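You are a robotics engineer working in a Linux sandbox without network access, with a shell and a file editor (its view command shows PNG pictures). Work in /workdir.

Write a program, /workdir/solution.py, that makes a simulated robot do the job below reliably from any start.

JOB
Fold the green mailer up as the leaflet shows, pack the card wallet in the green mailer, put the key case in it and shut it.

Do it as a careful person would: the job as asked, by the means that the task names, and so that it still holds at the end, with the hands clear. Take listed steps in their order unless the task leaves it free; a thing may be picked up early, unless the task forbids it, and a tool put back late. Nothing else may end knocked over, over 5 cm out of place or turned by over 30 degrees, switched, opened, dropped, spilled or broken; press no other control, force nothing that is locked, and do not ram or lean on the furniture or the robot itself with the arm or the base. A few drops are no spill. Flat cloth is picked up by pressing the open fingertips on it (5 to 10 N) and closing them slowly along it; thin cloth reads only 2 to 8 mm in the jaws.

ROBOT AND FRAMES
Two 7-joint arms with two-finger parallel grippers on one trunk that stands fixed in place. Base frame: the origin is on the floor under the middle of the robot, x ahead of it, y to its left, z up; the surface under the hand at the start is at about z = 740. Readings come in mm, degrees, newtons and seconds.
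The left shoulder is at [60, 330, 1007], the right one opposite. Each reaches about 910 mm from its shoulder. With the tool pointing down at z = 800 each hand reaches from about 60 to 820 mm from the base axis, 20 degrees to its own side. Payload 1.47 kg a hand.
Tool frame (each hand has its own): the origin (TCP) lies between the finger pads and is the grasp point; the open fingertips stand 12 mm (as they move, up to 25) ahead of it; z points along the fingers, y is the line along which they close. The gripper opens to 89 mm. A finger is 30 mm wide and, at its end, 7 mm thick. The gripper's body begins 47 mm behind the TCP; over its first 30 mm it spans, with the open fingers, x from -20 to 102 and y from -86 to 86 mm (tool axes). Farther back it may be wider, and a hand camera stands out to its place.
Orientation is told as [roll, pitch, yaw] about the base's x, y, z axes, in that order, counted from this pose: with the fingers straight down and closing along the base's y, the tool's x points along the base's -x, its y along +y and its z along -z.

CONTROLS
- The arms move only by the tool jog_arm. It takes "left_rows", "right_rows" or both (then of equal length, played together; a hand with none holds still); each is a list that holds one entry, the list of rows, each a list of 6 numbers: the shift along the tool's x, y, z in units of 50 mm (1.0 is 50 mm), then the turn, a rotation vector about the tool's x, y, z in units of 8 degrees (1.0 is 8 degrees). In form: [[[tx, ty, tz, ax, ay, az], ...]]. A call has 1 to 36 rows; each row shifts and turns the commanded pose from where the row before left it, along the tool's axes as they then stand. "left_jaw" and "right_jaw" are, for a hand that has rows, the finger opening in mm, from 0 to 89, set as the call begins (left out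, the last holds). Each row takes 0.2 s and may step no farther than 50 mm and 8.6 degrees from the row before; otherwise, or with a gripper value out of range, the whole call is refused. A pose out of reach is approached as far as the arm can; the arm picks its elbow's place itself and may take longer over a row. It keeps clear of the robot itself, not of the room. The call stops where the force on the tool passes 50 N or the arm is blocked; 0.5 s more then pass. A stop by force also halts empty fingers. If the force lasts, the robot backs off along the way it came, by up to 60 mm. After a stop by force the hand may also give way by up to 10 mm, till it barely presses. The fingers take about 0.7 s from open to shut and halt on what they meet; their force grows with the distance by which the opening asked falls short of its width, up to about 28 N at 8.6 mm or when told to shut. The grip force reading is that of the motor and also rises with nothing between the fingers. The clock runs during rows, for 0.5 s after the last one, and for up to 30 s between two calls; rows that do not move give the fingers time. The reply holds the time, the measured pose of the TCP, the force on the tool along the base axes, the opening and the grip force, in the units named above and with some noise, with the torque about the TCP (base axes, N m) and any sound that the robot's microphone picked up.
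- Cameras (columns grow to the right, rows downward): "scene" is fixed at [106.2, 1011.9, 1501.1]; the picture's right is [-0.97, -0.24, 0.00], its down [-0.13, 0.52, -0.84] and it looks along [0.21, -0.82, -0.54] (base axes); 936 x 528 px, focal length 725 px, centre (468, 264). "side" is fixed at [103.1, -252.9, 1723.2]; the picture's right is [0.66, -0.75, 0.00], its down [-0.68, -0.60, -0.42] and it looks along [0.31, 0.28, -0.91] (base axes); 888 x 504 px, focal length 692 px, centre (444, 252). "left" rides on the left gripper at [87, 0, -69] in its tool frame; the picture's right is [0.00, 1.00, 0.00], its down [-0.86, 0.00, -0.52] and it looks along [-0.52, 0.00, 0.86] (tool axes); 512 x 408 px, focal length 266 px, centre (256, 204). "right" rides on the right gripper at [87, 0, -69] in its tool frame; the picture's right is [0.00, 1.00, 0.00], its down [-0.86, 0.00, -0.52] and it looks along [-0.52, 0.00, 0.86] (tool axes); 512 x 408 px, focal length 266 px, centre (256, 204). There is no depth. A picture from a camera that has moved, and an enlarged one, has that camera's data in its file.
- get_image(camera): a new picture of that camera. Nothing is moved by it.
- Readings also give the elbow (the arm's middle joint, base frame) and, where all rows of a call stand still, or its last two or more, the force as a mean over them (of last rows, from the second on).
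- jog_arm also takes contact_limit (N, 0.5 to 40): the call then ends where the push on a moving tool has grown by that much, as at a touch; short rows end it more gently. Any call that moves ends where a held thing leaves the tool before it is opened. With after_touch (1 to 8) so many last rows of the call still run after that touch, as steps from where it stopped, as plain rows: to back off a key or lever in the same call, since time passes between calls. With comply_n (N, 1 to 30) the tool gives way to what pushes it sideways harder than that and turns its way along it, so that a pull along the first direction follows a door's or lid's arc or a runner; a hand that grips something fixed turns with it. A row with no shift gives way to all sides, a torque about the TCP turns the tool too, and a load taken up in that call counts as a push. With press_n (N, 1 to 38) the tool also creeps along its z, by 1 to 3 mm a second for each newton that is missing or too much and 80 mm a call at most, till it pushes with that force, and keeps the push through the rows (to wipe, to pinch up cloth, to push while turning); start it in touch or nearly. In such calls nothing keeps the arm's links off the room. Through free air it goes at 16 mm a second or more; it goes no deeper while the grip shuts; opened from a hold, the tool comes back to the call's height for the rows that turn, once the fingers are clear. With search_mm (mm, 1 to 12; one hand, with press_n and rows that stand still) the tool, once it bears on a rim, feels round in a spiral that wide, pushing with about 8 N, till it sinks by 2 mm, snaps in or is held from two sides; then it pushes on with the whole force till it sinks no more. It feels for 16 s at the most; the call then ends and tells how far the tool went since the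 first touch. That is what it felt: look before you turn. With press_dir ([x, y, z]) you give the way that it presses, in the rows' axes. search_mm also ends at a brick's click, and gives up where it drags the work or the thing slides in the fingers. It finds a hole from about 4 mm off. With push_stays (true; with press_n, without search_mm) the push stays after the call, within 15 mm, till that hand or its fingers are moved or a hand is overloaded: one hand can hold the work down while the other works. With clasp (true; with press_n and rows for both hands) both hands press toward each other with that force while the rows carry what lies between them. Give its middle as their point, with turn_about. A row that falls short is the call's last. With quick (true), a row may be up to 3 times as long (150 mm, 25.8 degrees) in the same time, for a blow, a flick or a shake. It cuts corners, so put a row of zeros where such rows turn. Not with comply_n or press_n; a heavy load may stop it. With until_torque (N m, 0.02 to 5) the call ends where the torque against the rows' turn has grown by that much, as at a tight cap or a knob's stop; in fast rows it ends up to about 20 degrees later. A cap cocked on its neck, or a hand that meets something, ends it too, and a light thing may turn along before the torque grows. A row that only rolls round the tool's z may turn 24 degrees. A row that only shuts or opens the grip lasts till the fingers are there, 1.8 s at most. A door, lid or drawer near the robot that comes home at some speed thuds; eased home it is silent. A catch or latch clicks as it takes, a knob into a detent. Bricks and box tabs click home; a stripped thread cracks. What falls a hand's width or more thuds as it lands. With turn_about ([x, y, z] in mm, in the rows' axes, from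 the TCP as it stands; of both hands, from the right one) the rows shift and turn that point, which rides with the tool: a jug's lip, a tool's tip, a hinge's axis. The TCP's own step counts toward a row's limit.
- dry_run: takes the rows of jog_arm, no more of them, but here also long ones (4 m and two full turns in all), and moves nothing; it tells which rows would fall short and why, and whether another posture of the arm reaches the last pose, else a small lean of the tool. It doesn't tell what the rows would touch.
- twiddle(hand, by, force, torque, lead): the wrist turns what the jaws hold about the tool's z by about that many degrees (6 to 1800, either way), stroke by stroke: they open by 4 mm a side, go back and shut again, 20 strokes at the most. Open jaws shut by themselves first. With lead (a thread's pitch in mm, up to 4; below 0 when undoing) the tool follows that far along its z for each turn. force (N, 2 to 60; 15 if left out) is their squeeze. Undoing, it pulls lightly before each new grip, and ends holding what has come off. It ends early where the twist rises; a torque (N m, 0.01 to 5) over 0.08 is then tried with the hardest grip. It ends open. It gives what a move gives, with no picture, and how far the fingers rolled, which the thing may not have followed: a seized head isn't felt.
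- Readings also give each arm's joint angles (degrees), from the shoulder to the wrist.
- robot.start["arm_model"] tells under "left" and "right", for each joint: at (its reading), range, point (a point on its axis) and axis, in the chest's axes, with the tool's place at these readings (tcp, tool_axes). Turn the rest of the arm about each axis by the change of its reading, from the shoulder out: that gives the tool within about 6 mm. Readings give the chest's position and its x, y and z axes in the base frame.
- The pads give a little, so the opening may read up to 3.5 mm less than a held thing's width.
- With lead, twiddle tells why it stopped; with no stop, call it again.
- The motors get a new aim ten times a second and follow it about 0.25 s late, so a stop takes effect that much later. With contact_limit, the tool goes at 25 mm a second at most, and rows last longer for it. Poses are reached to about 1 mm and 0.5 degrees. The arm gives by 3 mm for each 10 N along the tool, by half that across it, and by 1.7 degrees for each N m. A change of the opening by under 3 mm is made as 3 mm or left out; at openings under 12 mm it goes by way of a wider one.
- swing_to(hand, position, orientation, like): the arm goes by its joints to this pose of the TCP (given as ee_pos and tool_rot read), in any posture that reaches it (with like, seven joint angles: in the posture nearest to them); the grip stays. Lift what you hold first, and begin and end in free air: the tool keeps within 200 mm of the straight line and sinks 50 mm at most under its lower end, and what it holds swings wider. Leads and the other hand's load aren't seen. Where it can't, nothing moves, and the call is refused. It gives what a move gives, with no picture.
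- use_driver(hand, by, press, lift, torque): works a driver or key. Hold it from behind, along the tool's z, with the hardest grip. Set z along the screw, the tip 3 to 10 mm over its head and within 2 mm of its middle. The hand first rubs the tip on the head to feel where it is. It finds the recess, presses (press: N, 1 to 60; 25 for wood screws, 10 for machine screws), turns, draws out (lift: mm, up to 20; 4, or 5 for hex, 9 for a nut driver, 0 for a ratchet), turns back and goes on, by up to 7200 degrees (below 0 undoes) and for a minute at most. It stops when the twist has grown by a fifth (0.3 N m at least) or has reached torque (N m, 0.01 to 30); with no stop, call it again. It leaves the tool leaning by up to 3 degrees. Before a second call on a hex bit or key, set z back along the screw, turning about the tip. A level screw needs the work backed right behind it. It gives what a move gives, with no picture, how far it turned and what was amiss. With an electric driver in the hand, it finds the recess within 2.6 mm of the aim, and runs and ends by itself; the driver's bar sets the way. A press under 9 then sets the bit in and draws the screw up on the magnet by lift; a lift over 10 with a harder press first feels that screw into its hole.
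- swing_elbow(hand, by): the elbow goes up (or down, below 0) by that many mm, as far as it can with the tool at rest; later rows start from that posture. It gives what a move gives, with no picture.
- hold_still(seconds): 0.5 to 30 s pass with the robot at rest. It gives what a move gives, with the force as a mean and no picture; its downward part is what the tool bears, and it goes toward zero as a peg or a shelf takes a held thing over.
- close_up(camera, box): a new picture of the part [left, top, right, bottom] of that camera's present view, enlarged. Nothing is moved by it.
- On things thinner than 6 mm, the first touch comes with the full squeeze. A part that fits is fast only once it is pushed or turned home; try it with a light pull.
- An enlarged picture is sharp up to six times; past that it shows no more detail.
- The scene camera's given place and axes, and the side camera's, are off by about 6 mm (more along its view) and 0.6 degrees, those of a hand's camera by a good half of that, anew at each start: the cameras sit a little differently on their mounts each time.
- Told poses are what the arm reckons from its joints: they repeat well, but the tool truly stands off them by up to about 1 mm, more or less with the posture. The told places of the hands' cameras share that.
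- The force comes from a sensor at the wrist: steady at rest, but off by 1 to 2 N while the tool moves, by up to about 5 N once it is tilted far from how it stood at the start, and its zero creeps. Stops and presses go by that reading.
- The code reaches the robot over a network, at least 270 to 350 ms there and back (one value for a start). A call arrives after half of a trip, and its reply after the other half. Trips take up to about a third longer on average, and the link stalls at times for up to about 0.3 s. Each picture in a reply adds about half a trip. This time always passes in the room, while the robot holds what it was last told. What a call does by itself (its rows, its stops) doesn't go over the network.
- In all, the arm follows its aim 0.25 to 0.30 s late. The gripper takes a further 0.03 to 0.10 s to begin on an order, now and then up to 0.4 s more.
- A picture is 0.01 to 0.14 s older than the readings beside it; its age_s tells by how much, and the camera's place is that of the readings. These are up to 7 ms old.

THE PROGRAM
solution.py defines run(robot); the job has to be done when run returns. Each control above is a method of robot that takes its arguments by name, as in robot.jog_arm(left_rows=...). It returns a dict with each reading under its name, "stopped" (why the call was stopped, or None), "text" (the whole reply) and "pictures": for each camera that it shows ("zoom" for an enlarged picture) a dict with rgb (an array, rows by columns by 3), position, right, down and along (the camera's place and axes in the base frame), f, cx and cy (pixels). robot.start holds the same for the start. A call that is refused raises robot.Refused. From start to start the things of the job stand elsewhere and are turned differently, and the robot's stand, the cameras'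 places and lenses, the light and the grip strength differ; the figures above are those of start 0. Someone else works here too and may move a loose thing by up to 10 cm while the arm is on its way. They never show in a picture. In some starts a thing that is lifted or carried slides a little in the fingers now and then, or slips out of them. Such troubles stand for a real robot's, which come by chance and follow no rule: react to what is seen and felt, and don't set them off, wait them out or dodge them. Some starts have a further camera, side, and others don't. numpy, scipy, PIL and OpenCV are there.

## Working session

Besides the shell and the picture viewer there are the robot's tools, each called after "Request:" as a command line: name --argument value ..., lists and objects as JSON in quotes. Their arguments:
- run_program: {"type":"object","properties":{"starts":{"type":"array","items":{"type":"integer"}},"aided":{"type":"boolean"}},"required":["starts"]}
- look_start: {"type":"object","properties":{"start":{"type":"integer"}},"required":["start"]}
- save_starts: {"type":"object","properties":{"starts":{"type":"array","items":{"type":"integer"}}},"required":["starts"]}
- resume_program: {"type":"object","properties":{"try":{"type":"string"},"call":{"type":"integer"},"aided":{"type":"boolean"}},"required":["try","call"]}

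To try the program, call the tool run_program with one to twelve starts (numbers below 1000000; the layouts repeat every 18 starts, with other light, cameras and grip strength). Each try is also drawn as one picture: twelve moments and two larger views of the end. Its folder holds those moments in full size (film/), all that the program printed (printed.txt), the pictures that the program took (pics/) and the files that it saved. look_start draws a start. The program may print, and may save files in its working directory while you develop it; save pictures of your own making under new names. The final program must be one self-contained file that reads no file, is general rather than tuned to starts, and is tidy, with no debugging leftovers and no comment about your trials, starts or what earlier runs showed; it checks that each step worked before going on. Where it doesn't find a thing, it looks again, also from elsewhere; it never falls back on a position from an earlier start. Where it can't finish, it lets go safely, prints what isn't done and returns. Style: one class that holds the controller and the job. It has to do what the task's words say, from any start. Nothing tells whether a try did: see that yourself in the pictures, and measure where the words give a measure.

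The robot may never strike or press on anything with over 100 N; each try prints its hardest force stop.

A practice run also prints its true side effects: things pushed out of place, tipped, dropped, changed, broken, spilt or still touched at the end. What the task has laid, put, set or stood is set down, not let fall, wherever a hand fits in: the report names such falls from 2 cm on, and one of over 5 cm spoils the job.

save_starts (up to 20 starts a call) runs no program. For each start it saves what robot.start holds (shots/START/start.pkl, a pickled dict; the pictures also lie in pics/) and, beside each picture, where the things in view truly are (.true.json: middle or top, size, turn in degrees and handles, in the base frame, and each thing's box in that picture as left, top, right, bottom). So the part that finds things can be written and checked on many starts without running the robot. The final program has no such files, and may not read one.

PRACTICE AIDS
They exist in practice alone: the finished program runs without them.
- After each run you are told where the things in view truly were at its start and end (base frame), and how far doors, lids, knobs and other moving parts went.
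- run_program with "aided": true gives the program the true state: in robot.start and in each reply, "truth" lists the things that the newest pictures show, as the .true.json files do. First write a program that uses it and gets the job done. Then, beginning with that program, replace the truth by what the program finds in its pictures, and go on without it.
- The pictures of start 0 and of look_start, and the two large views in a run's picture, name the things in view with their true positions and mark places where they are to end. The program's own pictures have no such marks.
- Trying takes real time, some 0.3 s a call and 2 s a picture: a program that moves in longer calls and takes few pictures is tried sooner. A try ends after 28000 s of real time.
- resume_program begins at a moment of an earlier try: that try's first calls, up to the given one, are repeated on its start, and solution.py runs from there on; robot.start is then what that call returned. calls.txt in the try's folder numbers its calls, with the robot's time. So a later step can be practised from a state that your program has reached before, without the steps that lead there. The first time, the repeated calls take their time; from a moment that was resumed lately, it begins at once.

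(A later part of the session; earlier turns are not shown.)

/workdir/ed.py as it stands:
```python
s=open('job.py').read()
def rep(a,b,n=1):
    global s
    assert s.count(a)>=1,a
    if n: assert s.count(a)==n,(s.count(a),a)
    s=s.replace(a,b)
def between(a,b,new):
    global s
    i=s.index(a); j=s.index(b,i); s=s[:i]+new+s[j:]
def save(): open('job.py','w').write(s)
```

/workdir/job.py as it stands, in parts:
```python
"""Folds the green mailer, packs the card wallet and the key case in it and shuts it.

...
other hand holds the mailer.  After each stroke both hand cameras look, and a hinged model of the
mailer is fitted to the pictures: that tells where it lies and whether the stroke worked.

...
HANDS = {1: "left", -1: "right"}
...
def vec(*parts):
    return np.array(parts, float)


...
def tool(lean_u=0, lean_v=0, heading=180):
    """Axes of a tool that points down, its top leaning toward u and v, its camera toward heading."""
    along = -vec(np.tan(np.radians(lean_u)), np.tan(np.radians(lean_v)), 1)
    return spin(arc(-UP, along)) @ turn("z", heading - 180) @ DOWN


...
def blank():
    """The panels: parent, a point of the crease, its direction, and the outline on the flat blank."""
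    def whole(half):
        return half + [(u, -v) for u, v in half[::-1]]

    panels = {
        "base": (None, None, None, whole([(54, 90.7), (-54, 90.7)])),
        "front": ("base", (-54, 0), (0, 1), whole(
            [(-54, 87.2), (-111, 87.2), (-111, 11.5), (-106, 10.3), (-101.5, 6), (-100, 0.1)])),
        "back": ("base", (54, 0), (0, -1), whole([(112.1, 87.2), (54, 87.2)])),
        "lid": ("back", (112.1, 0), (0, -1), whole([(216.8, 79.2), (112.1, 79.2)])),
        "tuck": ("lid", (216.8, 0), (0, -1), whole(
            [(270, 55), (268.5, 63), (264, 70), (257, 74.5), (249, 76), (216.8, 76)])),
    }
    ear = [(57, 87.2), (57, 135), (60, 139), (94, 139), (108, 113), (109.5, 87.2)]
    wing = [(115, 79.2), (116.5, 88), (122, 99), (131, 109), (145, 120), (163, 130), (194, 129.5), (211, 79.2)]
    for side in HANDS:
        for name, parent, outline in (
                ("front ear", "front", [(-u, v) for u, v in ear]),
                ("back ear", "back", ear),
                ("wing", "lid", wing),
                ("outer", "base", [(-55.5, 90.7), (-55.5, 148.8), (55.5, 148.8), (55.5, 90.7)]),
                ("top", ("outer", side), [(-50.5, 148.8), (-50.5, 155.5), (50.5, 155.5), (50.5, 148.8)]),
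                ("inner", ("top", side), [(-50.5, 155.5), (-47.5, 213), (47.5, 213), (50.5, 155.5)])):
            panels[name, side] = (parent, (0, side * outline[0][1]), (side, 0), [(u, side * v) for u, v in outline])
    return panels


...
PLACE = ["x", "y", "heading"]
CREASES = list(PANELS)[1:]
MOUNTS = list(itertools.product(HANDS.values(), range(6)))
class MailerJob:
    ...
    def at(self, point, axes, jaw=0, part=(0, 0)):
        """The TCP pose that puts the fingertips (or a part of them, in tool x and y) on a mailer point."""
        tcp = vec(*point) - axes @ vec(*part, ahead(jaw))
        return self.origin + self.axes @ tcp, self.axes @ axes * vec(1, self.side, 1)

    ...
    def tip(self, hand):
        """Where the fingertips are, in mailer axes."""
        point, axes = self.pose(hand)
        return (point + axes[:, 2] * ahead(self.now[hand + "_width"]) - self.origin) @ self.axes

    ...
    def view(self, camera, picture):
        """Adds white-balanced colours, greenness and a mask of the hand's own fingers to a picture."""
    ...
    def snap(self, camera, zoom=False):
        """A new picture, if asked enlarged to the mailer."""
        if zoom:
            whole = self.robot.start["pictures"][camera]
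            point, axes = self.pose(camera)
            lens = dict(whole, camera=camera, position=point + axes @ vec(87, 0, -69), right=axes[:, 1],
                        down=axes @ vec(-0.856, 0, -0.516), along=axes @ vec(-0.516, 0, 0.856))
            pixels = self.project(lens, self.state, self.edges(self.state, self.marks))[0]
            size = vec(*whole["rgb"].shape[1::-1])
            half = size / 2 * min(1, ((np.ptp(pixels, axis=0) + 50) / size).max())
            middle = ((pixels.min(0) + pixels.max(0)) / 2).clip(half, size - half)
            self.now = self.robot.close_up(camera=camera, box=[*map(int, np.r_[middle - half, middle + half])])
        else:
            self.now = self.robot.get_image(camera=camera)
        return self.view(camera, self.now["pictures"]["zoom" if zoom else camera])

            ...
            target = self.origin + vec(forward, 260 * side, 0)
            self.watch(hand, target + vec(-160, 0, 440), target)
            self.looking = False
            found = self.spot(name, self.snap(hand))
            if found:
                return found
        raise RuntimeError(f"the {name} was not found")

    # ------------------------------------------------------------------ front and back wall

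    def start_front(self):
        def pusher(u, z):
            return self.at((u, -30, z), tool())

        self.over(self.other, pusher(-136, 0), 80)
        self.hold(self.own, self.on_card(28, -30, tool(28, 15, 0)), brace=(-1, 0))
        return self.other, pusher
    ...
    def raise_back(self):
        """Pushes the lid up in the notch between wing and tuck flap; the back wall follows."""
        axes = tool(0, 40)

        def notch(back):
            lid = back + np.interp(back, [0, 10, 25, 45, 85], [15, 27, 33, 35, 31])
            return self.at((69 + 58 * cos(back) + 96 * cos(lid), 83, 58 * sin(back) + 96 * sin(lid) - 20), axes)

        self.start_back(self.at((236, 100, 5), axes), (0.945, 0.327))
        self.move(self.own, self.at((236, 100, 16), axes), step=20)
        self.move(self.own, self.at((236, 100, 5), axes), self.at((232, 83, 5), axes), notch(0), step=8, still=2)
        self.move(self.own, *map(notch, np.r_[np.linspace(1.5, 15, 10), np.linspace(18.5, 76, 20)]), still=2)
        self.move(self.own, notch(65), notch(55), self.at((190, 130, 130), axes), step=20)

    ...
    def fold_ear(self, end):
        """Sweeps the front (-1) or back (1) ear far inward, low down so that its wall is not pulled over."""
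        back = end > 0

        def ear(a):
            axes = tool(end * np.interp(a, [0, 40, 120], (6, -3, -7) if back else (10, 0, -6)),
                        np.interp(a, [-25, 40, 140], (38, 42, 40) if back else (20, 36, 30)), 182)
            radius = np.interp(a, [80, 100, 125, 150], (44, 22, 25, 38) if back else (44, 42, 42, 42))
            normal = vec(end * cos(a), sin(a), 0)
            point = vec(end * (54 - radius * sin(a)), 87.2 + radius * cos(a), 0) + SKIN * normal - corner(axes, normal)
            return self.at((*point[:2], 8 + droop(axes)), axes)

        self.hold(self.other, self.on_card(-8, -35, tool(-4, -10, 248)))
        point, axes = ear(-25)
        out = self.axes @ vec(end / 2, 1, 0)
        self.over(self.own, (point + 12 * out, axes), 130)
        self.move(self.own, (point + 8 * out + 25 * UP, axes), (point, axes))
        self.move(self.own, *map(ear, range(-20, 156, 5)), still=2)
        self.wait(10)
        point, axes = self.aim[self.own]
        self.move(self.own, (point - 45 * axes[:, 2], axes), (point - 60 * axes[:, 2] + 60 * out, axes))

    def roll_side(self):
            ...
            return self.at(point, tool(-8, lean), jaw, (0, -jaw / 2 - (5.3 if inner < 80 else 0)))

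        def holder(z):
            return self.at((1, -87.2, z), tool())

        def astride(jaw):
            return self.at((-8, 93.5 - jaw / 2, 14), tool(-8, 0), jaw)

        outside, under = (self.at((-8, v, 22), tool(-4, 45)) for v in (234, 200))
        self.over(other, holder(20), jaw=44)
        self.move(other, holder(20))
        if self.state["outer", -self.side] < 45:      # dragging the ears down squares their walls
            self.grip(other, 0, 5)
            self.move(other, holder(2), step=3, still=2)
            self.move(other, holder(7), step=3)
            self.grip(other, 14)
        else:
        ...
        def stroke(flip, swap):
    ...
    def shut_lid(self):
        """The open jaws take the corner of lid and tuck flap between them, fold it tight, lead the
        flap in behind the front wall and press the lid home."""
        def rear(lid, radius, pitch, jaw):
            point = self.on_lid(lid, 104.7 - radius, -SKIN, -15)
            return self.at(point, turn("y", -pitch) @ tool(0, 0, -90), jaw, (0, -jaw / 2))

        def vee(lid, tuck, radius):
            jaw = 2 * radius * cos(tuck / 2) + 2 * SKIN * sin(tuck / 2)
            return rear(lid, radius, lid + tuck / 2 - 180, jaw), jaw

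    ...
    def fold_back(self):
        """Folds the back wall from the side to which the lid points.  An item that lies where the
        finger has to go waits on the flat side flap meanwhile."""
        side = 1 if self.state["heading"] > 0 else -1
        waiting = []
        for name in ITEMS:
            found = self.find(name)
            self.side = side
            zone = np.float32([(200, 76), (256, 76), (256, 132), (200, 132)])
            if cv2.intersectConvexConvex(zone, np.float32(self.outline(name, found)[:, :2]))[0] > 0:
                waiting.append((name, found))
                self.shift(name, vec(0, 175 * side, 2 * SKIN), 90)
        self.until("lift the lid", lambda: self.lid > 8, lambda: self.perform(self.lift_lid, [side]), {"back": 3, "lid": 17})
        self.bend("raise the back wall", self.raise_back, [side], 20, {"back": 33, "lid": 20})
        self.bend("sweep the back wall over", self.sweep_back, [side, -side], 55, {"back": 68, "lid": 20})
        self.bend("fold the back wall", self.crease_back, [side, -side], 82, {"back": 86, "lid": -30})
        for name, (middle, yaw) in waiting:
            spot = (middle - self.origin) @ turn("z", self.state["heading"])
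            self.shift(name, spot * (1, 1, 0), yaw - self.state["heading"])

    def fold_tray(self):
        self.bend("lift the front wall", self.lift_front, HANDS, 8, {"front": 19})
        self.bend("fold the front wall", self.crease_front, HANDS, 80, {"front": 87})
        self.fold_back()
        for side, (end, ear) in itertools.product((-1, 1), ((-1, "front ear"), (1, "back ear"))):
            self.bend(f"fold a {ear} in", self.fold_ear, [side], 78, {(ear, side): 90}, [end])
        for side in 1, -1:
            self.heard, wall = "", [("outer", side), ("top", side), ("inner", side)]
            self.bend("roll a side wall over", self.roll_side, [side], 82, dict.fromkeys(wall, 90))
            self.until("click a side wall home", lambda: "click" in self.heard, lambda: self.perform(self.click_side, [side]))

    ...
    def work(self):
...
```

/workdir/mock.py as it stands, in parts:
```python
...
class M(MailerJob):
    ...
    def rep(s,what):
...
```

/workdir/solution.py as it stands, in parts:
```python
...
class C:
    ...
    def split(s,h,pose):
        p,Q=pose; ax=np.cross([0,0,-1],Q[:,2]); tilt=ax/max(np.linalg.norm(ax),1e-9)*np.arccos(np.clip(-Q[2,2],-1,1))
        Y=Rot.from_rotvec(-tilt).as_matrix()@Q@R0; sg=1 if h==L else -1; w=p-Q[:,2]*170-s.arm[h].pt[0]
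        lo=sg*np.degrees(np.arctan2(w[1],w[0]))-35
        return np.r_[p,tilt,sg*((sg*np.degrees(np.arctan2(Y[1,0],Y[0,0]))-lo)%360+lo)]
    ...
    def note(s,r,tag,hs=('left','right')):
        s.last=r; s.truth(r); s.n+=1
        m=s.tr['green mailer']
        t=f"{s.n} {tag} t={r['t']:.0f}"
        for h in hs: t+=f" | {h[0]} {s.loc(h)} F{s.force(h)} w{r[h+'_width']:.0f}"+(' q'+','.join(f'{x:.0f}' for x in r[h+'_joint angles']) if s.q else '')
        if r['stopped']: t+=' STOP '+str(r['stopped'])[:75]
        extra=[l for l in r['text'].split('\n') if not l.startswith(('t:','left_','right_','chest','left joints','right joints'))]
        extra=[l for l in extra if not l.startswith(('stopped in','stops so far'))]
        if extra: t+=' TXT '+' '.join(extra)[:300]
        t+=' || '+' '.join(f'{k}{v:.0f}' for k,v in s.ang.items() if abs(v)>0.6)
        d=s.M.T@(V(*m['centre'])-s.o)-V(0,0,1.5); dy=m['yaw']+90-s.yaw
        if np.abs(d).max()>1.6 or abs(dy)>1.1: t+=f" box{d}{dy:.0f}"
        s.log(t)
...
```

```bash
cd /workdir && python3 - <<'E'
exec(open('ed.py').read())
rep('outside, under = (self.at((-8, v, 22), tool(-4, 45)) for v in (234, 200))','outside, under = self.at((-8, 234, 23), tool(-4, 28)), self.at((-8, 200, 22), tool(-4, 45))')
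save()
E
cat > dev.py <<'E'


# ---------------------------------------------------------------- development wrapper (not part of the final program)
import json, time, traceback
np.set_printoptions(precision=1, suppress=True, linewidth=250)
SHORT = {'front wall': 'front', 'back wall': 'back', 'lid': 'lid', 'tuck flap': 'tuck'}
for _n, _s in (('left', 1), ('right', -1)):
    SHORT.update({f'{_n} front ear': ('front ear', _s), f'{_n} back ear': ('back ear', _s), f'{_n} lid wing': ('wing', _s),
                  f'{_n} outer wall': ('outer', _s), f'{_n} wall top': ('top', _s), f'{_n} inner wall': ('inner', _s)})
def nm(k): return {'front': 'F', 'back': 'B', 'lid': 'L', 'tuck': 'T'}[k] if isinstance(k, str) else 'lr'[k[1] < 0] + ''.join(w[0] for w in k[0].split())
LOG = open('log.txt', 'w'); STATES = open('states.txt', 'w')
def log(*a): LOG.write(' '.join(map(str, a)) + '\n'); LOG.flush()
_print = print
def print(*a): _print(*a); log('PRINT', *a)

class Proxy:
    def __init__(s, r):
        s.r, s.start, s.Refused, s.n, s.tr, s.ang, s.job = r, dict(r.start), r.Refused, RESUME.get('call', 0), {}, {}, None
        s.truth(r.start)
    def truth(s, r):
        for t in r.get('truth') or []:
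            s.tr[t['name']] = t
            if t['name'][13:] in SHORT: s.ang[SHORT[t['name'][13:]]] = t['now']
    def place(s):
        m = s.tr.get('green mailer'); return None if not m else vec(*m['centre'][:2], (m['yaw'] + 270) % 360 - 180)
    def __getattr__(s, name):
        def call(**k):
            s.n += 1
            try: r = getattr(s.r, name)(**k)
            except s.Refused as e:
                log(s.n, name, 'REFUSED', e, {a: b for a, b in k.items() if 'rows' not in a}); raise
            old = dict(s.ang); s.truth(r); j = s.job; j.now = r
            t = f"{s.n} {name[:5]} t{r['t']:.0f}"
            for h in HANDS.values():
                if h + '_rows' in k or k.get('hand') == h:
                    t += f" {h[0]}{j.tip(h)}F{np.round(vec(*r.get(h + '_mean force', r[h + '_wrist_force'])) @ j.axes)}w{r[h + '_width']:.0f}"
            if r['stopped']: t += ' STOP ' + r['stopped'][:90]
            extra = [l for l in r['text'].split('\n') if not l.startswith(('t:', 'left_', 'right_', 'chest', 'left joints', 'right joints', 'stopped in', 'stops so far'))]
            if extra and name not in ('get_image', 'close_up'): t += ' TXT ' + ' '.join(extra)[:220]
            t += ' |' + ''.join(f' {nm(a)}{v:.0f}' for a, v in s.ang.items() if abs(v - old.get(a, 0)) > 1.5)
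            if s.place() is not None:
                d = s.place() - vec(*[j.state[n] for n in PLACE])
                if np.abs(d).max() > 2.5: t += f' box{np.round(vec(*d[:2], 0) @ j.axes)[:2]}{d[2]:.0f}'
            log(t); return r
        return call

class Dev(MailerJob):
    def report(s, what):
        p = s.robot; t = f"== {what} @{p.n}: {vec(*[s.state[n] for n in PLACE])}"
        if p.place() is not None: t += f" err{vec(*[s.state[n] for n in PLACE]) - p.place()}"
        for k in CREASES:
            if abs(s.state[k]) > 2 or abs(p.ang.get(k, 0)) > 2:
                t += f" {nm(k)}{s.state[k]:.0f}" + (f"/{p.ang[k]:.0f}" if k in p.ang and abs(p.ang[k] - s.state[k]) > 1.5 else '')
        log(t, f'share{s.share:.2f}')
        STATES.write(repr(dict(call=p.n, what=what, state={k: round(float(v), 2) for k, v in s.state.items()}, truth=p.ang,
                               place=None if p.place() is None else [*map(float, p.place())])) + '\n'); STATES.flush()
    share = 0
    def fit(s, *a): s.share = super().fit(*a); return s.share
    def survey(s):
        if RESUME:
            s.state.update(RESUME['state']); s.looking = RESUME.get('looking', True)
            s.robot.start['pictures'] = {h: s.robot.r.get_image(camera=h)['pictures'][h] for h in HANDS.values()}; s.robot.n += 2
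            return
        super().survey(); s.report('survey'); log('   mounts', vec(*[s.state[k] for k in MOUNTS]))
    def look(s, e):
        try: super().look(e)
        finally: s.report('look')
    def glance(s, *a):
        try: super().glance(*a)
        finally:
            if s.script is None: s.report('glance')
    def spot(s, name, view, floor=0):
        f = super().spot(name, view, floor); T = s.robot.tr.get(name)
        log('   spot', name, view['camera'], f and f[0], f and T and (f[0] - T['centre'], round((f[1] - T['yaw'] + 90) % 180 - 90, 1))); return f
    def posture(s, h, p):
        c = super().posture(h, p)
        if c[0] > 5: log('   posture', h, round(c[0]), c[1])
        return c
    def perform(s, stroke, *a):
        log('## ', stroke.__name__, a)
        if stroke.__name__ in STOP_AT: raise SystemExit
        super().perform(stroke, *a)

def run(robot):
    p = Proxy(robot); j = p.job = Dev(p); t = time.time()
    try: MAIN(j)
    except SystemExit: pass
    except Exception: log(traceback.format_exc())
    log('real', round(time.time() - t), 'from', time.strftime('%H:%M:%S', time.gmtime(t)))
E
cat > mk.py <<'E'
"""mk.py [--resume RUN CALL] [--stop a,b] [--main code] | --final"""
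import sys,glob
a=sys.argv[1:]; src=open('job.py').read()
if '--final' not in a:
    opt=lambda k,d=None,n=1:(a[a.index(k)+n] if k in a else d)
    res={}
    if '--resume' in a:
        call=int(opt('--resume',n=2)); st=[eval(l) for l in open(glob.glob(f"runs/{opt('--resume')}*")[0]+'/states.txt')]
        res=dict([x for x in st if x['call']<=call][-1]); res['looking']=res['call']==call; res['call']=call
    src+=f"\nRESUME = {res!r}\nSTOP_AT = {opt('--stop','').split(',')!r}\ndef MAIN(j):\n    {opt('--main','j.work()')}\n"+open('dev.py').read()
compile(src,'s','exec'); open('solution.py','w').write(src)
E
cat > lg.sh <<'E'
#!/bin/bash
# lg.sh [run prefix] [grep pattern]
d=$(ls -d /workdir/runs/${1}* | tail -1)
grep -E "${2:-^==|^##|STOP|TXT|REFUSED|PRINT|Error|File|real|spot|posture|mounts}" $d/log.txt | sed -E 's/ +/ /g; s/\[ /[/g; s/\. / /g; s/\.\]/]/g' | cut -c1-${W:-210}
E
OMP_NUM_THREADS=1 python3 mock.py 0 2 4 1 2>&1 | grep -v ^done; python3 mk.py --stop crease_front
```

```text
0 th30 x333 y-56 t1024 calls365 cpu14 | fold back wall+1: room3(r7@[779]) | roll side wall over+1: room3(l4@[845]) cost50 miss5 | pack key case-1: card wallet:3 | shut lid+1: room3(r7@[1000])
2 th-33 x367 y10 t1021 calls365 cpu13 | roll side wall over-1: room3(r4@[845]) cost44 miss5 | pack key case-1: card wallet:3
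4 th-31 x361 y86 t1021 calls365 cpu13 | fold front wall+1: arms115 | roll side wall over-1: room3(r1@[853]) cost19 | pack key case-1: card wallet:3
1 th-27 x362 y-48 t1027 calls366 cpu15 | fold front ear in-1: room3(r5@[809]) cost19 | roll side wall over+1: room3(l7@[845]) | roll side wall over-1: cost16 | pack key case-1: card wallet:3
```

Request:
run_program --starts '[0,2,17]' --aided true

```text
start 0: the program ran to its end; ended at 13 s after 4 calls; force stops 0; side effects: none; picture: runs/047_start0/film.png
truly, at the start (base frame, mm): green mailer middle [333.0, -56.0, 741.0], turned -60.0 degrees; card wallet middle [410.0, 237.0, 748.0], turned 119.0 degrees; green mailer inside top [337.0, -54.0, 743.0], turned -60.0 degrees; key case middle [569.0, -315.0, 748.0], turned -119.0 degrees; green mailer left lid wing middle [426.0, 114.0, 741.0], turned to 0.0 degrees (shut 90.0, open 0.0); green mailer left back ear middle [349.0, 81.0, 741.0], turned to 0.0 degrees (shut 90.0, open 0.0); green mailer lid middle [476.0, 26.0, 741.0], turned to -0.0 degrees (shut 90.0, open 0.0); green mailer tuck flap middle [543.0, 65.0, 741.0], turned to -0.0 degrees (shut 90.0, open 0.0); green mailer right inner wall middle [425.0, -215.0, 741.0], turned to 0.0 degrees (shut 90.0, open 0.0); thread reel middle [510.0, 315.0, 764.0], turned -90.0 degrees; green mailer back wall middle [405.0, -14.0, 741.0], turned to -0.0 degrees (shut 90.0, open 0.0); green mailer right wall top middle [409.0, -188.0, 741.0], turned to 0.0 degrees (shut 90.0, open 0.0); leather jaw cover middle [415.0, 325.0, 751.0], turned -102.0 degrees; green mailer right outer wall middle [393.0, -160.0, 741.0], turned to -0.0 degrees (shut 90.0, open 0.0); green mailer left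 outer wall middle [274.0, 49.0, 741.0], turned to -0.0 degrees (shut 90.0, open 0.0); green mailer left wall top middle [257.0, 77.0, 741.0], turned to 0.0 degrees (shut 90.0, open 0.0)
truly, at the end (base frame, mm): green mailer middle [333.0, -56.0, 741.0], turned -60.0 degrees; card wallet middle [410.0, 237.0, 748.0], turned 119.0 degrees; green mailer inside top [337.0, -54.0, 743.0], turned -60.0 degrees; key case middle [569.0, -315.0, 748.0], turned -119.0 degrees; green mailer tuck flap middle [543.0, 65.0, 741.0], turned to -0.0 degrees (shut 90.0, open 0.0); green mailer lid middle [476.0, 26.0, 741.0], turned to -0.0 degrees (shut 90.0, open 0.0); green mailer left lid wing middle [426.0, 114.0, 741.0], turned to 0.0 degrees (shut 90.0, open 0.0); green mailer right inner wall middle [425.0, -215.0, 741.0], turned to 0.0 degrees (shut 90.0, open 0.0); green mailer right wall top middle [409.0, -188.0, 741.0], turned to 0.0 degrees (shut 90.0, open 0.0); green mailer right back ear middle [459.0, -111.0, 741.0], turned to 0.0 degrees (shut 90.0, open 0.0); green mailer right outer wall middle [393.0, -160.0, 741.0], turned to -0.0 degrees (shut 90.0, open 0.0); green mailer back wall middle [405.0, -14.0, 741.0], turned to -0.0 degrees (shut 90.0, open 0.0); green mailer right lid wing middle [526.0, -61.0, 741.0], turned to 0.0 degrees (shut 90.0, open 0.0); green mailer left back ear middle [349.0, 81.0, 741.0], turned to 0.0 degrees (shut 90.0, open 0.0); mailer leaflet middle [754.0, -110.0, 873.0], turned -93.0 degrees; thread reel middle [510.0, 315.0, 764.0], turned -90.0 degrees
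truly, parts that move: green mailer left lid wing turns from 90 (shut) to 0 (open) degrees: 0 at the start, 0 to 0 on the way, 0 at the end; green mailer left back ear turns from 90 (shut) to 0 (open) degrees: 0 at the start, 0 to 0 on the way, 0 at the end; green mailer lid turns from 90 (shut) to 0 (open) degrees: -0 at the start, -0 to -0 on the way, -0 at the end; green mailer tuck flap turns from 90 (shut) to 0 (open) degrees: -0 at the start, -0 to -0 on the way, -0 at the end; green mailer right inner wall turns from 90 (shut) to 0 (open) degrees: 0 at the start, 0 to 0 on the way, 0 at the end; green mailer back wall turns from 90 (shut) to 0 (open) degrees: -0 at the start, -0 to -0 on the way, -0 at the end; green mailer right wall top turns from 90 (shut) to 0 (open) degrees: 0 at the start, 0 to 0 on the way, 0 at the end; green mailer right outer wall turns from 90 (shut) to 0 (open) degrees: -0 at the start, -0 to -0 on the way, -0 at the end

start 2: the program ran to its end; ended at 13 s after 4 calls; force stops 0; side effects: none; picture: runs/047_start2/film.png
truly, at the start (base frame, mm): green mailer middle [367.0, 10.0, 741.0], turned -123.0 degrees; card wallet middle [290.0, 297.0, 748.0], turned -24.0 degrees; green mailer inside top [371.0, 8.0, 743.0], turned -123.0 degrees; key case middle [307.0, -258.0, 748.0], turned 104.0 degrees; green mailer right lid wing middle [452.0, -164.0, 741.0], turned to 0.0 degrees (shut 90.0, open 0.0); green mailer right back ear middle [376.0, -127.0, 741.0], turned to 0.0 degrees (shut 90.0, open 0.0); green mailer lid middle [506.0, -78.0, 741.0], turned to -0.0 degrees (shut 90.0, open 0.0); green mailer back wall middle [438.0, -35.0, 741.0], turned to -0.0 degrees (shut 90.0, open 0.0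); green mailer tuck flap middle [571.0, -120.0, 741.0], turned to -0.0 degrees (shut 90.0, open 0.0); green mailer right outer wall middle [303.0, -91.0, 741.0], turned to -0.0 degrees (shut 90.0, open 0.0); green mailer left front ear middle [359.0, 148.0, 741.0], turned to -0.0 degrees (shut 90.0, open 0.0); green mailer right wall top middle [285.0, -118.0, 741.0], turned to 0.0 degrees (shut 90.0, open 0.0); green mailer left outer wall middle [432.0, 111.0, 741.0], turned to -0.0 degrees (shut 90.0, open 0.0); green mailer right inner wall middle [268.0, -145.0, 741.0], turned to 0.0 degrees (shut 90.0, open 0.0); green mailer left wall top middle [450.0, 138.0, 741.0], turned to 0.0 degrees (shut 90.0, open 0.0); green mailer left inner wall middle [467.0, 165.0, 741.0], turned to 0.0 degrees (shut 90.0, open 0.0)
truly, at the end (base frame, mm): green mailer middle [367.0, 10.0, 741.0], turned -123.0 degrees; card wallet middle [290.0, 297.0, 748.0], turned -24.0 degrees; green mailer inside top [371.0, 8.0, 743.0], turned -123.0 degrees; key case middle [307.0, -258.0, 748.0], turned 104.0 degrees; green mailer tuck flap middle [571.0, -120.0, 741.0], turned to -0.0 degrees (shut 90.0, open 0.0); green mailer lid middle [506.0, -78.0, 741.0], turned to -0.0 degrees (shut 90.0, open 0.0); green mailer right lid wing middle [452.0, -164.0, 741.0], turned to 0.0 degrees (shut 90.0, open 0.0); green mailer left inner wall middle [467.0, 165.0, 741.0], turned to 0.0 degrees (shut 90.0, open 0.0); green mailer left wall top middle [450.0, 138.0, 741.0], turned to 0.0 degrees (shut 90.0, open 0.0); green mailer left back ear middle [496.0, 60.0, 741.0], turned to 0.0 degrees (shut 90.0, open 0.0); green mailer left outer wall middle [432.0, 111.0, 741.0], turned to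 -0.0 degrees (shut 90.0, open 0.0); mailer leaflet middle [757.0, -44.0, 873.0], turned -105.0 degrees; green mailer back wall middle [438.0, -35.0, 741.0], turned to -0.0 degrees (shut 90.0, open 0.0); green mailer right back ear middle [376.0, -127.0, 741.0], turned to 0.0 degrees (shut 90.0, open 0.0); green mailer left lid wing middle [561.0, 6.0, 741.0], turned to 0.0 degrees (shut 90.0, open 0.0); green mailer left front ear middle [359.0, 148.0, 741.0], turned to -0.0 degrees (shut 90.0, open 0.0)
truly, parts that move: green mailer right lid wing turns from 90 (shut) to 0 (open) degrees: 0 at the start, 0 to 0 on the way, 0 at the end; green mailer right back ear turns from 90 (shut) to 0 (open) degrees: 0 at the start, 0 to 0 on the way, 0 at the end; green mailer lid turns from 90 (shut) to 0 (open) degrees: -0 at the start, -0 to -0 on the way, -0 at the end; green mailer back wall turns from 90 (shut) to 0 (open) degrees: -0 at the start, -0 to -0 on the way, -0 at the end; green mailer tuck flap turns from 90 (shut) to 0 (open) degrees: -0 at the start, -0 to -0 on the way, -0 at the end; green mailer right outer wall turns from 90 (shut) to 0 (open) degrees: -0 at the start, -0 to -0 on the way, -0 at the end; green mailer left front ear turns from 90 (shut) to 0 (open) degrees: -0 at the start, -0 to -0 on the way, -0 at the end; green mailer right wall top turns from 90 (shut) to 0 (open) degrees: 0 at the start, 0 to 0 on the way, 0 at the end

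start 17: the program ran to its end; ended at 13 s after 4 calls; force stops 0; side effects: none; picture: runs/047_start17/film.png
truly, at the start (base frame, mm): green mailer middle [478.0, 4.0, 741.0], turned -53.0 degrees; card wallet middle [590.0, 270.0, 748.0], turned 20.0 degrees; green mailer inside top [481.0, 7.0, 743.0], turned -53.0 degrees; key case middle [545.0, -246.0, 748.0], turned 28.0 degrees; green mailer right front ear middle [480.0, -134.0, 741.0], turned to -0.0 degrees (shut 90.0, open 0.0); green mailer right outer wall middle [550.0, -92.0, 741.0], turned to -0.0 degrees (shut 90.0, open 0.0); green mailer right wall top middle [570.0, -117.0, 741.0], turned to 0.0 degrees (shut 90.0, open 0.0); green mailer left back ear middle [476.0, 142.0, 741.0], turned to 0.0 degrees (shut 90.0, open 0.0); green mailer front wall middle [412.0, -46.0, 741.0], turned to 0.0 degrees (shut 90.0, open 0.0); green mailer left wall top middle [386.0, 126.0, 741.0], turned to 0.0 degrees (shut 90.0, open 0.0); green mailer left inner wall middle [367.0, 151.0, 741.0], turned to 0.0 degrees (shut 90.0, open 0.0); green mailer right inner wall middle [589.0, -143.0, 741.0], turned to 0.0 degrees (shut 90.0, open 0.0); green mailer left outer wall middle [405.0, 100.0, 741.0], turned to -0.0 degrees (shut 90.0, open 0.0); green mailer left lid wing middle [549.0, 184.0, 741.0], turned to 0.0 degrees (shut 90.0, open 0.0); green mailer right back ear middle [610.0, -35.0, 741.0], turned to 0.0 degrees (shut 90.0, open 0.0); green mailer left front ear middle [346.0, 44.0, 741.0], turned to -0.0 degrees (shut 90.0, open 0.0)
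truly, at the end (base frame, mm): green mailer middle [478.0, 4.0, 741.0], turned -53.0 degrees; card wallet middle [590.0, 270.0, 748.0], turned 20.0 degrees; green mailer inside top [481.0, 7.0, 743.0], turned -53.0 degrees; key case middle [545.0, -246.0, 748.0], turned 28.0 degrees; green mailer tuck flap middle [671.0, 150.0, 741.0], turned to -0.0 degrees (shut 90.0, open 0.0); mailer leaflet middle [861.0, 115.0, 873.0], turned -89.0 degrees; green mailer lid middle [609.0, 103.0, 741.0], turned to -0.0 degrees (shut 90.0, open 0.0); green mailer right inner wall middle [589.0, -143.0, 741.0], turned to 0.0 degrees (shut 90.0, open 0.0); green mailer left lid wing middle [549.0, 184.0, 741.0], turned to 0.0 degrees (shut 90.0, open 0.0); green mailer right wall top middle [570.0, -117.0, 741.0], turned to 0.0 degrees (shut 90.0, open 0.0); green mailer right outer wall middle [550.0, -92.0, 741.0], turned to -0.0 degrees (shut 90.0, open 0.0); green mailer right back ear middle [610.0, -35.0, 741.0], turned to 0.0 degrees (shut 90.0, open 0.0); green mailer right lid wing middle [670.0, 23.0, 741.0], turned to 0.0 degrees (shut 90.0, open 0.0); green mailer back wall middle [544.0, 54.0, 741.0], turned to -0.0 degrees (shut 90.0, open 0.0); green mailer left back ear middle [476.0, 142.0, 741.0], turned to 0.0 degrees (shut 90.0, open 0.0); thread reel middle [610.0, 365.0, 764.0], turned -90.0 degrees
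truly, parts that move: green mailer right front ear turns from 90 (shut) to 0 (open) degrees: -0 at the start, -0 to -0 on the way, -0 at the end; green mailer right outer wall turns from 90 (shut) to 0 (open) degrees: -0 at the start, -0 to -0 on the way, -0 at the end; green mailer right wall top turns from 90 (shut) to 0 (open) degrees: 0 at the start, 0 to 0 on the way, 0 at the end; green mailer left back ear turns from 90 (shut) to 0 (open) degrees: 0 at the start, 0 to 0 on the way, 0 at the end; green mailer front wall turns from 90 (shut) to 0 (open) degrees: 0 at the start, 0 to 0 on the way, 0 at the end; green mailer left wall top turns from 90 (shut) to 0 (open) degrees: 0 at the start, 0 to 0 on the way, 0 at the end; green mailer left inner wall turns from 90 (shut) to 0 (open) degrees: 0 at the start, 0 to 0 on the way, 0 at the end; green mailer right inner wall turns from 90 (shut) to 0 (open) degrees: 0 at the start, 0 to 0 on the way, 0 at the end
```

```bash
cd /workdir; for k in 0 2 17; do cat runs/047_start$k/log.txt | cut -c1-250; done
```

```text
1 swing t7 l[221.6  44.9 308.2]F[0. 0. 0.]w89 | box[1. 2.]0
2 swing t11 r[  79.1 -206.1  312.5]F[ 0. -0.  0.]w89 | box[1. 2.]0
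3 hold_ t13 | box[1. 2.]0
Traceback (most recent call last):
  File "solution.py", line 1202, in run
    try: MAIN(j)
         ~~~~^^^
  File "solution.py", line 1116, in MAIN
    j.work()
    ~~~~~~^^
  File "solution.py", line 1102, in work
    steps[0][1]()
    ~~~~~~~~~~~^^
  File "solution.py", line 1180, in survey
    super().survey(); s.report('survey'); log('   mounts', vec(*[s.state[k] for k in MOUNTS]))
    ~~~~~~~~~~~~~~^^
  File "solution.py", line 622, in survey
    views += [self.snap(hand) for hand in HANDS.values()]
              ~~~~~~~~~^^^^^^
  File "solution.py", line 468, in snap
    self.now = self.robot.get_image(camera=camera)
               ~~~~~~~~~~~~~~~~~~~~^^^^^^^^^^^^^^^
  File "solution.py", line 1149, in call
    t = f"{s.n} {name[:5]} t{r['t']:.0f}"
                             ~^^^^^
KeyError: 't'

real 9 from 13:18:31
1 swing t6 l[ 79.3 206.1 312.8]F[-0. -1.  1.]w89 | box[ 3. 10.]-3
2 swing t11 r[221.5 -44.8 308.1]F[-0. -0.  0.]w89 | box[ 3. 10.]-3
3 hold_ t12 | box[ 3. 10.]-3
Traceback (most recent call last):
  File "solution.py", line 1202, in run
    try: MAIN(j)
         ~~~~^^^
  File "solution.py", line 1116, in MAIN
    j.work()
    ~~~~~~^^
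  File "solution.py", line 1102, in work
    steps[0][1]()
    ~~~~~~~~~~~^^
  File "solution.py", line 1180, in survey
    super().survey(); s.report('survey'); log('   mounts', vec(*[s.state[k] for k in MOUNTS]))
    ~~~~~~~~~~~~~~^^
  File "solution.py", line 622, in survey
    views += [self.snap(hand) for hand in HANDS.values()]
              ~~~~~~~~~^^^^^^
  File "solution.py", line 468, in snap
    self.now = self.robot.get_image(camera=camera)
               ~~~~~~~~~~~~~~~~~~~~^^^^^^^^^^^^^^^
  File "solution.py", line 1149, in call
    t = f"{s.n} {name[:5]} t{r['t']:.0f}"
                             ~^^^^^
KeyError: 't'

real 9 from 13:18:31
1 swing t6 l[224.7  26.6 308.3]F[-0. -0.  0.]w89 | box[ 3. -6.]2
2 swing t10 r[  61.3 -212.   313.3]F[-0.  1. -0.]w89 | box[ 3. -6.]2
3 hold_ t12 | box[ 3. -6.]2
Traceback (most recent call last):
  File "solution.py", line 1202, in run
    try: MAIN(j)
         ~~~~^^^
  File "solution.py", line 1116, in MAIN
    j.work()
    ~~~~~~^^
  File "solution.py", line 1102, in work
    steps[0][1]()
    ~~~~~~~~~~~^^
  File "solution.py", line 1180, in survey
    super().survey(); s.report('survey'); log('   mounts', vec(*[s.state[k] for k in MOUNTS]))
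    ~~~~~~~~~~~~~~^^
  File "solution.py", line 622, in survey
    views += [self.snap(hand) for hand in HANDS.values()]
              ~~~~~~~~~^^^^^^
  File "solution.py", line 468, in snap
    self.now = self.robot.get_image(camera=camera)
               ~~~~~~~~~~~~~~~~~~~~^^^^^^^^^^^^^^^
  File "solution.py", line 1149, in call
    t = f"{s.n} {name[:5]} t{r['t']:.0f}"
                             ~^^^^^
KeyError: 't'

real 8 from 13:18:30
```

```bash
cd /workdir
python3 - <<'E'
exec(open('ed.py').read())
rep('''            self.now = self.robot.close_up(camera=camera, box=[*map(int, np.r_[middle - half, middle + half])])
        else:
            self.now = self.robot.get_image(camera=camera)
        return self.view(camera, self.now["pictures"]["zoom" if zoom else camera])''','''            reply = self.robot.close_up(camera=camera, box=[*map(int, np.r_[middle - half, middle + half])])
            return self.view(camera, reply["pictures"]["zoom"])
        return self.view(camera, self.robot.get_image(camera=camera)["pictures"][camera])''')
save()
d=open('dev.py').read()
d=d.replace("j = s.job; j.now = r\n            t = f\"{s.n} {name[:5]} t{r['t']:.0f}\"","j = s.job\n            if 't' in r: j.now = r\n            t = f\"{s.n} {name[:5]} t{r.get('t', 0):.0f}\"").replace("if r['stopped']:","if r.get('stopped'):")
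open('dev.py','w').write(d)
E
python3 mk.py --stop sweep_back
```

```text
(no output)
```

Request:
run_program --starts '[2]' --aided true

```text
start 2: the program ran to its end; ended at 216 s after 85 calls; force stops 0; side effects: none; picture: runs/048_start2/film.png
truly, at the start (base frame, mm): green mailer middle [367.0, 10.0, 741.0], turned -123.0 degrees; card wallet middle [290.0, 297.0, 748.0], turned -24.0 degrees; green mailer inside top [371.0, 8.0, 743.0], turned -123.0 degrees; key case middle [307.0, -258.0, 748.0], turned 104.0 degrees; green mailer right lid wing middle [452.0, -164.0, 741.0], turned to 0.0 degrees (shut 90.0, open 0.0); green mailer right back ear middle [376.0, -127.0, 741.0], turned to 0.0 degrees (shut 90.0, open 0.0); green mailer lid middle [506.0, -78.0, 741.0], turned to -0.0 degrees (shut 90.0, open 0.0); green mailer back wall middle [438.0, -35.0, 741.0], turned to -0.0 degrees (shut 90.0, open 0.0); green mailer tuck flap middle [571.0, -120.0, 741.0], turned to -0.0 degrees (shut 90.0, open 0.0); green mailer right outer wall middle [303.0, -91.0, 741.0], turned to -0.0 degrees (shut 90.0, open 0.0); green mailer left front ear middle [359.0, 148.0, 741.0], turned to -0.0 degrees (shut 90.0, open 0.0); green mailer right wall top middle [285.0, -118.0, 741.0], turned to 0.0 degrees (shut 90.0, open 0.0); green mailer left outer wall middle [432.0, 111.0, 741.0], turned to -0.0 degrees (shut 90.0, open 0.0); green mailer right inner wall middle [268.0, -145.0, 741.0], turned to 0.0 degrees (shut 90.0, open 0.0); green mailer left wall top middle [450.0, 138.0, 741.0], turned to 0.0 degrees (shut 90.0, open 0.0); green mailer left inner wall middle [467.0, 165.0, 741.0], turned to 0.0 degrees (shut 90.0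, open 0.0)
truly, at the end (base frame, mm): green mailer middle [365.0, 17.0, 741.0], turned -123.0 degrees; card wallet middle [290.0, 297.0, 748.0], turned -24.0 degrees; green mailer inside top [368.0, 15.0, 743.0], turned -123.0 degrees; key case middle [307.0, -258.0, 748.0], turned 104.0 degrees; green mailer right lid wing middle [425.0, -141.0, 814.0], turned to 1.4 degrees (shut 90.0, open 0.0); green mailer tuck flap middle [520.0, -82.0, 874.0], turned to 0.0 degrees (shut 90.0, open 0.0); green mailer lid middle [479.0, -56.0, 813.0], turned to 20.3 degrees (shut 90.0, open 0.0); green mailer left front ear middle [373.0, 143.0, 769.0], turned to -13.4 degrees (shut 90.0, open 0.0); green mailer right back ear middle [370.0, -118.0, 756.0], turned to 0.0 degrees (shut 90.0, open 0.0); green mailer front wall middle [318.0, 47.0, 770.0], turned to 87.4 degrees (shut 90.0, open 0.0); green mailer right front ear middle [254.0, -43.0, 769.0], turned to -13.4 degrees (shut 90.0, open 0.0); green mailer right wall top middle [282.0, -111.0, 742.0], turned to -0.0 degrees (shut 90.0, open 0.0); green mailer right outer wall middle [300.0, -84.0, 742.0], turned to 0.0 degrees (shut 90.0, open 0.0); green mailer right inner wall middle [265.0, -138.0, 742.0], turned to -0.0 degrees (shut 90.0, open 0.0); green mailer back wall middle [431.0, -26.0, 757.0], turned to 31.5 degrees (shut 90.0, open 0.0); green mailer left outer wall middle [429.0, 118.0, 742.0], turned to 0.0 degrees (shut 90.0, open 0.0)
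truly, parts that move: green mailer right lid wing turns from 90 (shut) to 0 (open) degrees: 0 at the start, -0.2 to 14 on the way, 1.4 at the end; green mailer right back ear turns from 90 (shut) to 0 (open) degrees: 0 at the start, 0 to 0 on the way, 0 at the end; green mailer lid turns from 90 (shut) to 0 (open) degrees: -0 at the start, -0 to 41.6 on the way, 20.3 at the end; green mailer back wall turns from 90 (shut) to 0 (open) degrees: -0 at the start, -0 to 74 on the way, 31.5 at the end; green mailer tuck flap turns from 90 (shut) to 0 (open) degrees: -0 at the start, -0 to -0 on the way, 0 at the end; green mailer right outer wall turns from 90 (shut) to 0 (open) degrees: -0 at the start, -0 to -0 on the way, 0 at the end; green mailer left front ear turns from 90 (shut) to 0 (open) degrees: -0 at the start, -27.9 to -0 on the way, -13.4 at the end; green mailer right wall top turns from 90 (shut) to 0 (open) degrees: 0 at the start, 0 to 0 on the way, -0 at the end
```

```bash
cd /workdir && ./lg.sh 048; ls runs/048*/pics | head -30
```

```text
== survey @10: [367.4 10.2 -33 ] err[0.4 0.2 -0 ] share0.86
 mounts [0.7 0.3 1.2 1 -1.2 -3.9 0 -5.6 -6.6 1.2 3 -2.8]
## lift_front ({1: 'left', -1: 'right'},)
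== look @27: [367.2 12.7 -32.8] err[0.2 0.7 -0.8] F19/22 T4/-0 share0.77
## crease_front ({1: 'left', -1: 'right'},)
== look @46: [365.1 15 -32.9] err[0.1 -0 -0.9] F87 T4/-0 lfe0/-13 rfe0/-13 share0.70
 spot card wallet left None None
 spot card wallet right [292.1 298.4 748 ] (array([2.1, 1.4, 0 ]), np.float32(0.0))
 spot key case left [305.8 -253.7 748 ] (array([-1.2, 4.3, 0 ]), np.float32(0.0))
## lift_lid ([-1],)
== look @68: [365.2 16 -33.1] err[0.2 -0 -0.1] F87 L12/14 T8/0 lfe0/-13 rfe0/-13 share0.72
## raise_back ([-1],)
== look @85: [365.2 17.5 -33.2] err[0.2 0.5 -0.2] F87 B28/32 L25/20 T-3/0 lfe0/-13 rfe0/-13 share0.74
## sweep_back ([-1, 1],)
real 210 from 13:21:19
000_left.json
000_left.png
000_right.json
000_right.png
000_scene.json
000_scene.png
000_side.json
000_side.png
006_left.json
006_left.png
007_right.json
007_right.png
013_left.json
013_left.png
014_right.json
014_right.png
035_zoom.json
035_zoom.png
036_zoom.json
036_zoom.png
062_zoom.json
062_zoom.png
063_zoom.json
063_zoom.png
064_left.json
064_left.png
065_right.json
065_right.png
066_left.json
066_left.png
```

```bash
cd /workdir
python3 - <<'E'
exec(open('ed.py').read())
rep('''HANDS, 80, {"front": 87})''','''HANDS, 80,
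                  {"front": 87, ("front ear", 1): -12, ("front ear", -1): -12})''')
rep('''[side, -side], 82, {"back": 86, "lid": -30})''','''[side, -side], 82,
                  {"back": 86, "lid": -30, ("back ear", 1): -8, ("back ear", -1): -8})''')
rep('''        point, axes = ear(-25)
''','''        start = min(self.state["back ear" if back else "front ear", self.side], 40) - 17
        point, axes = ear(start)
''')
rep('*map(ear, range(-20, 156, 5))','*map(ear, np.linspace(start, 155, 35)[1:])')
save()
E
python3 mk.py
```

```text
(no output)
```

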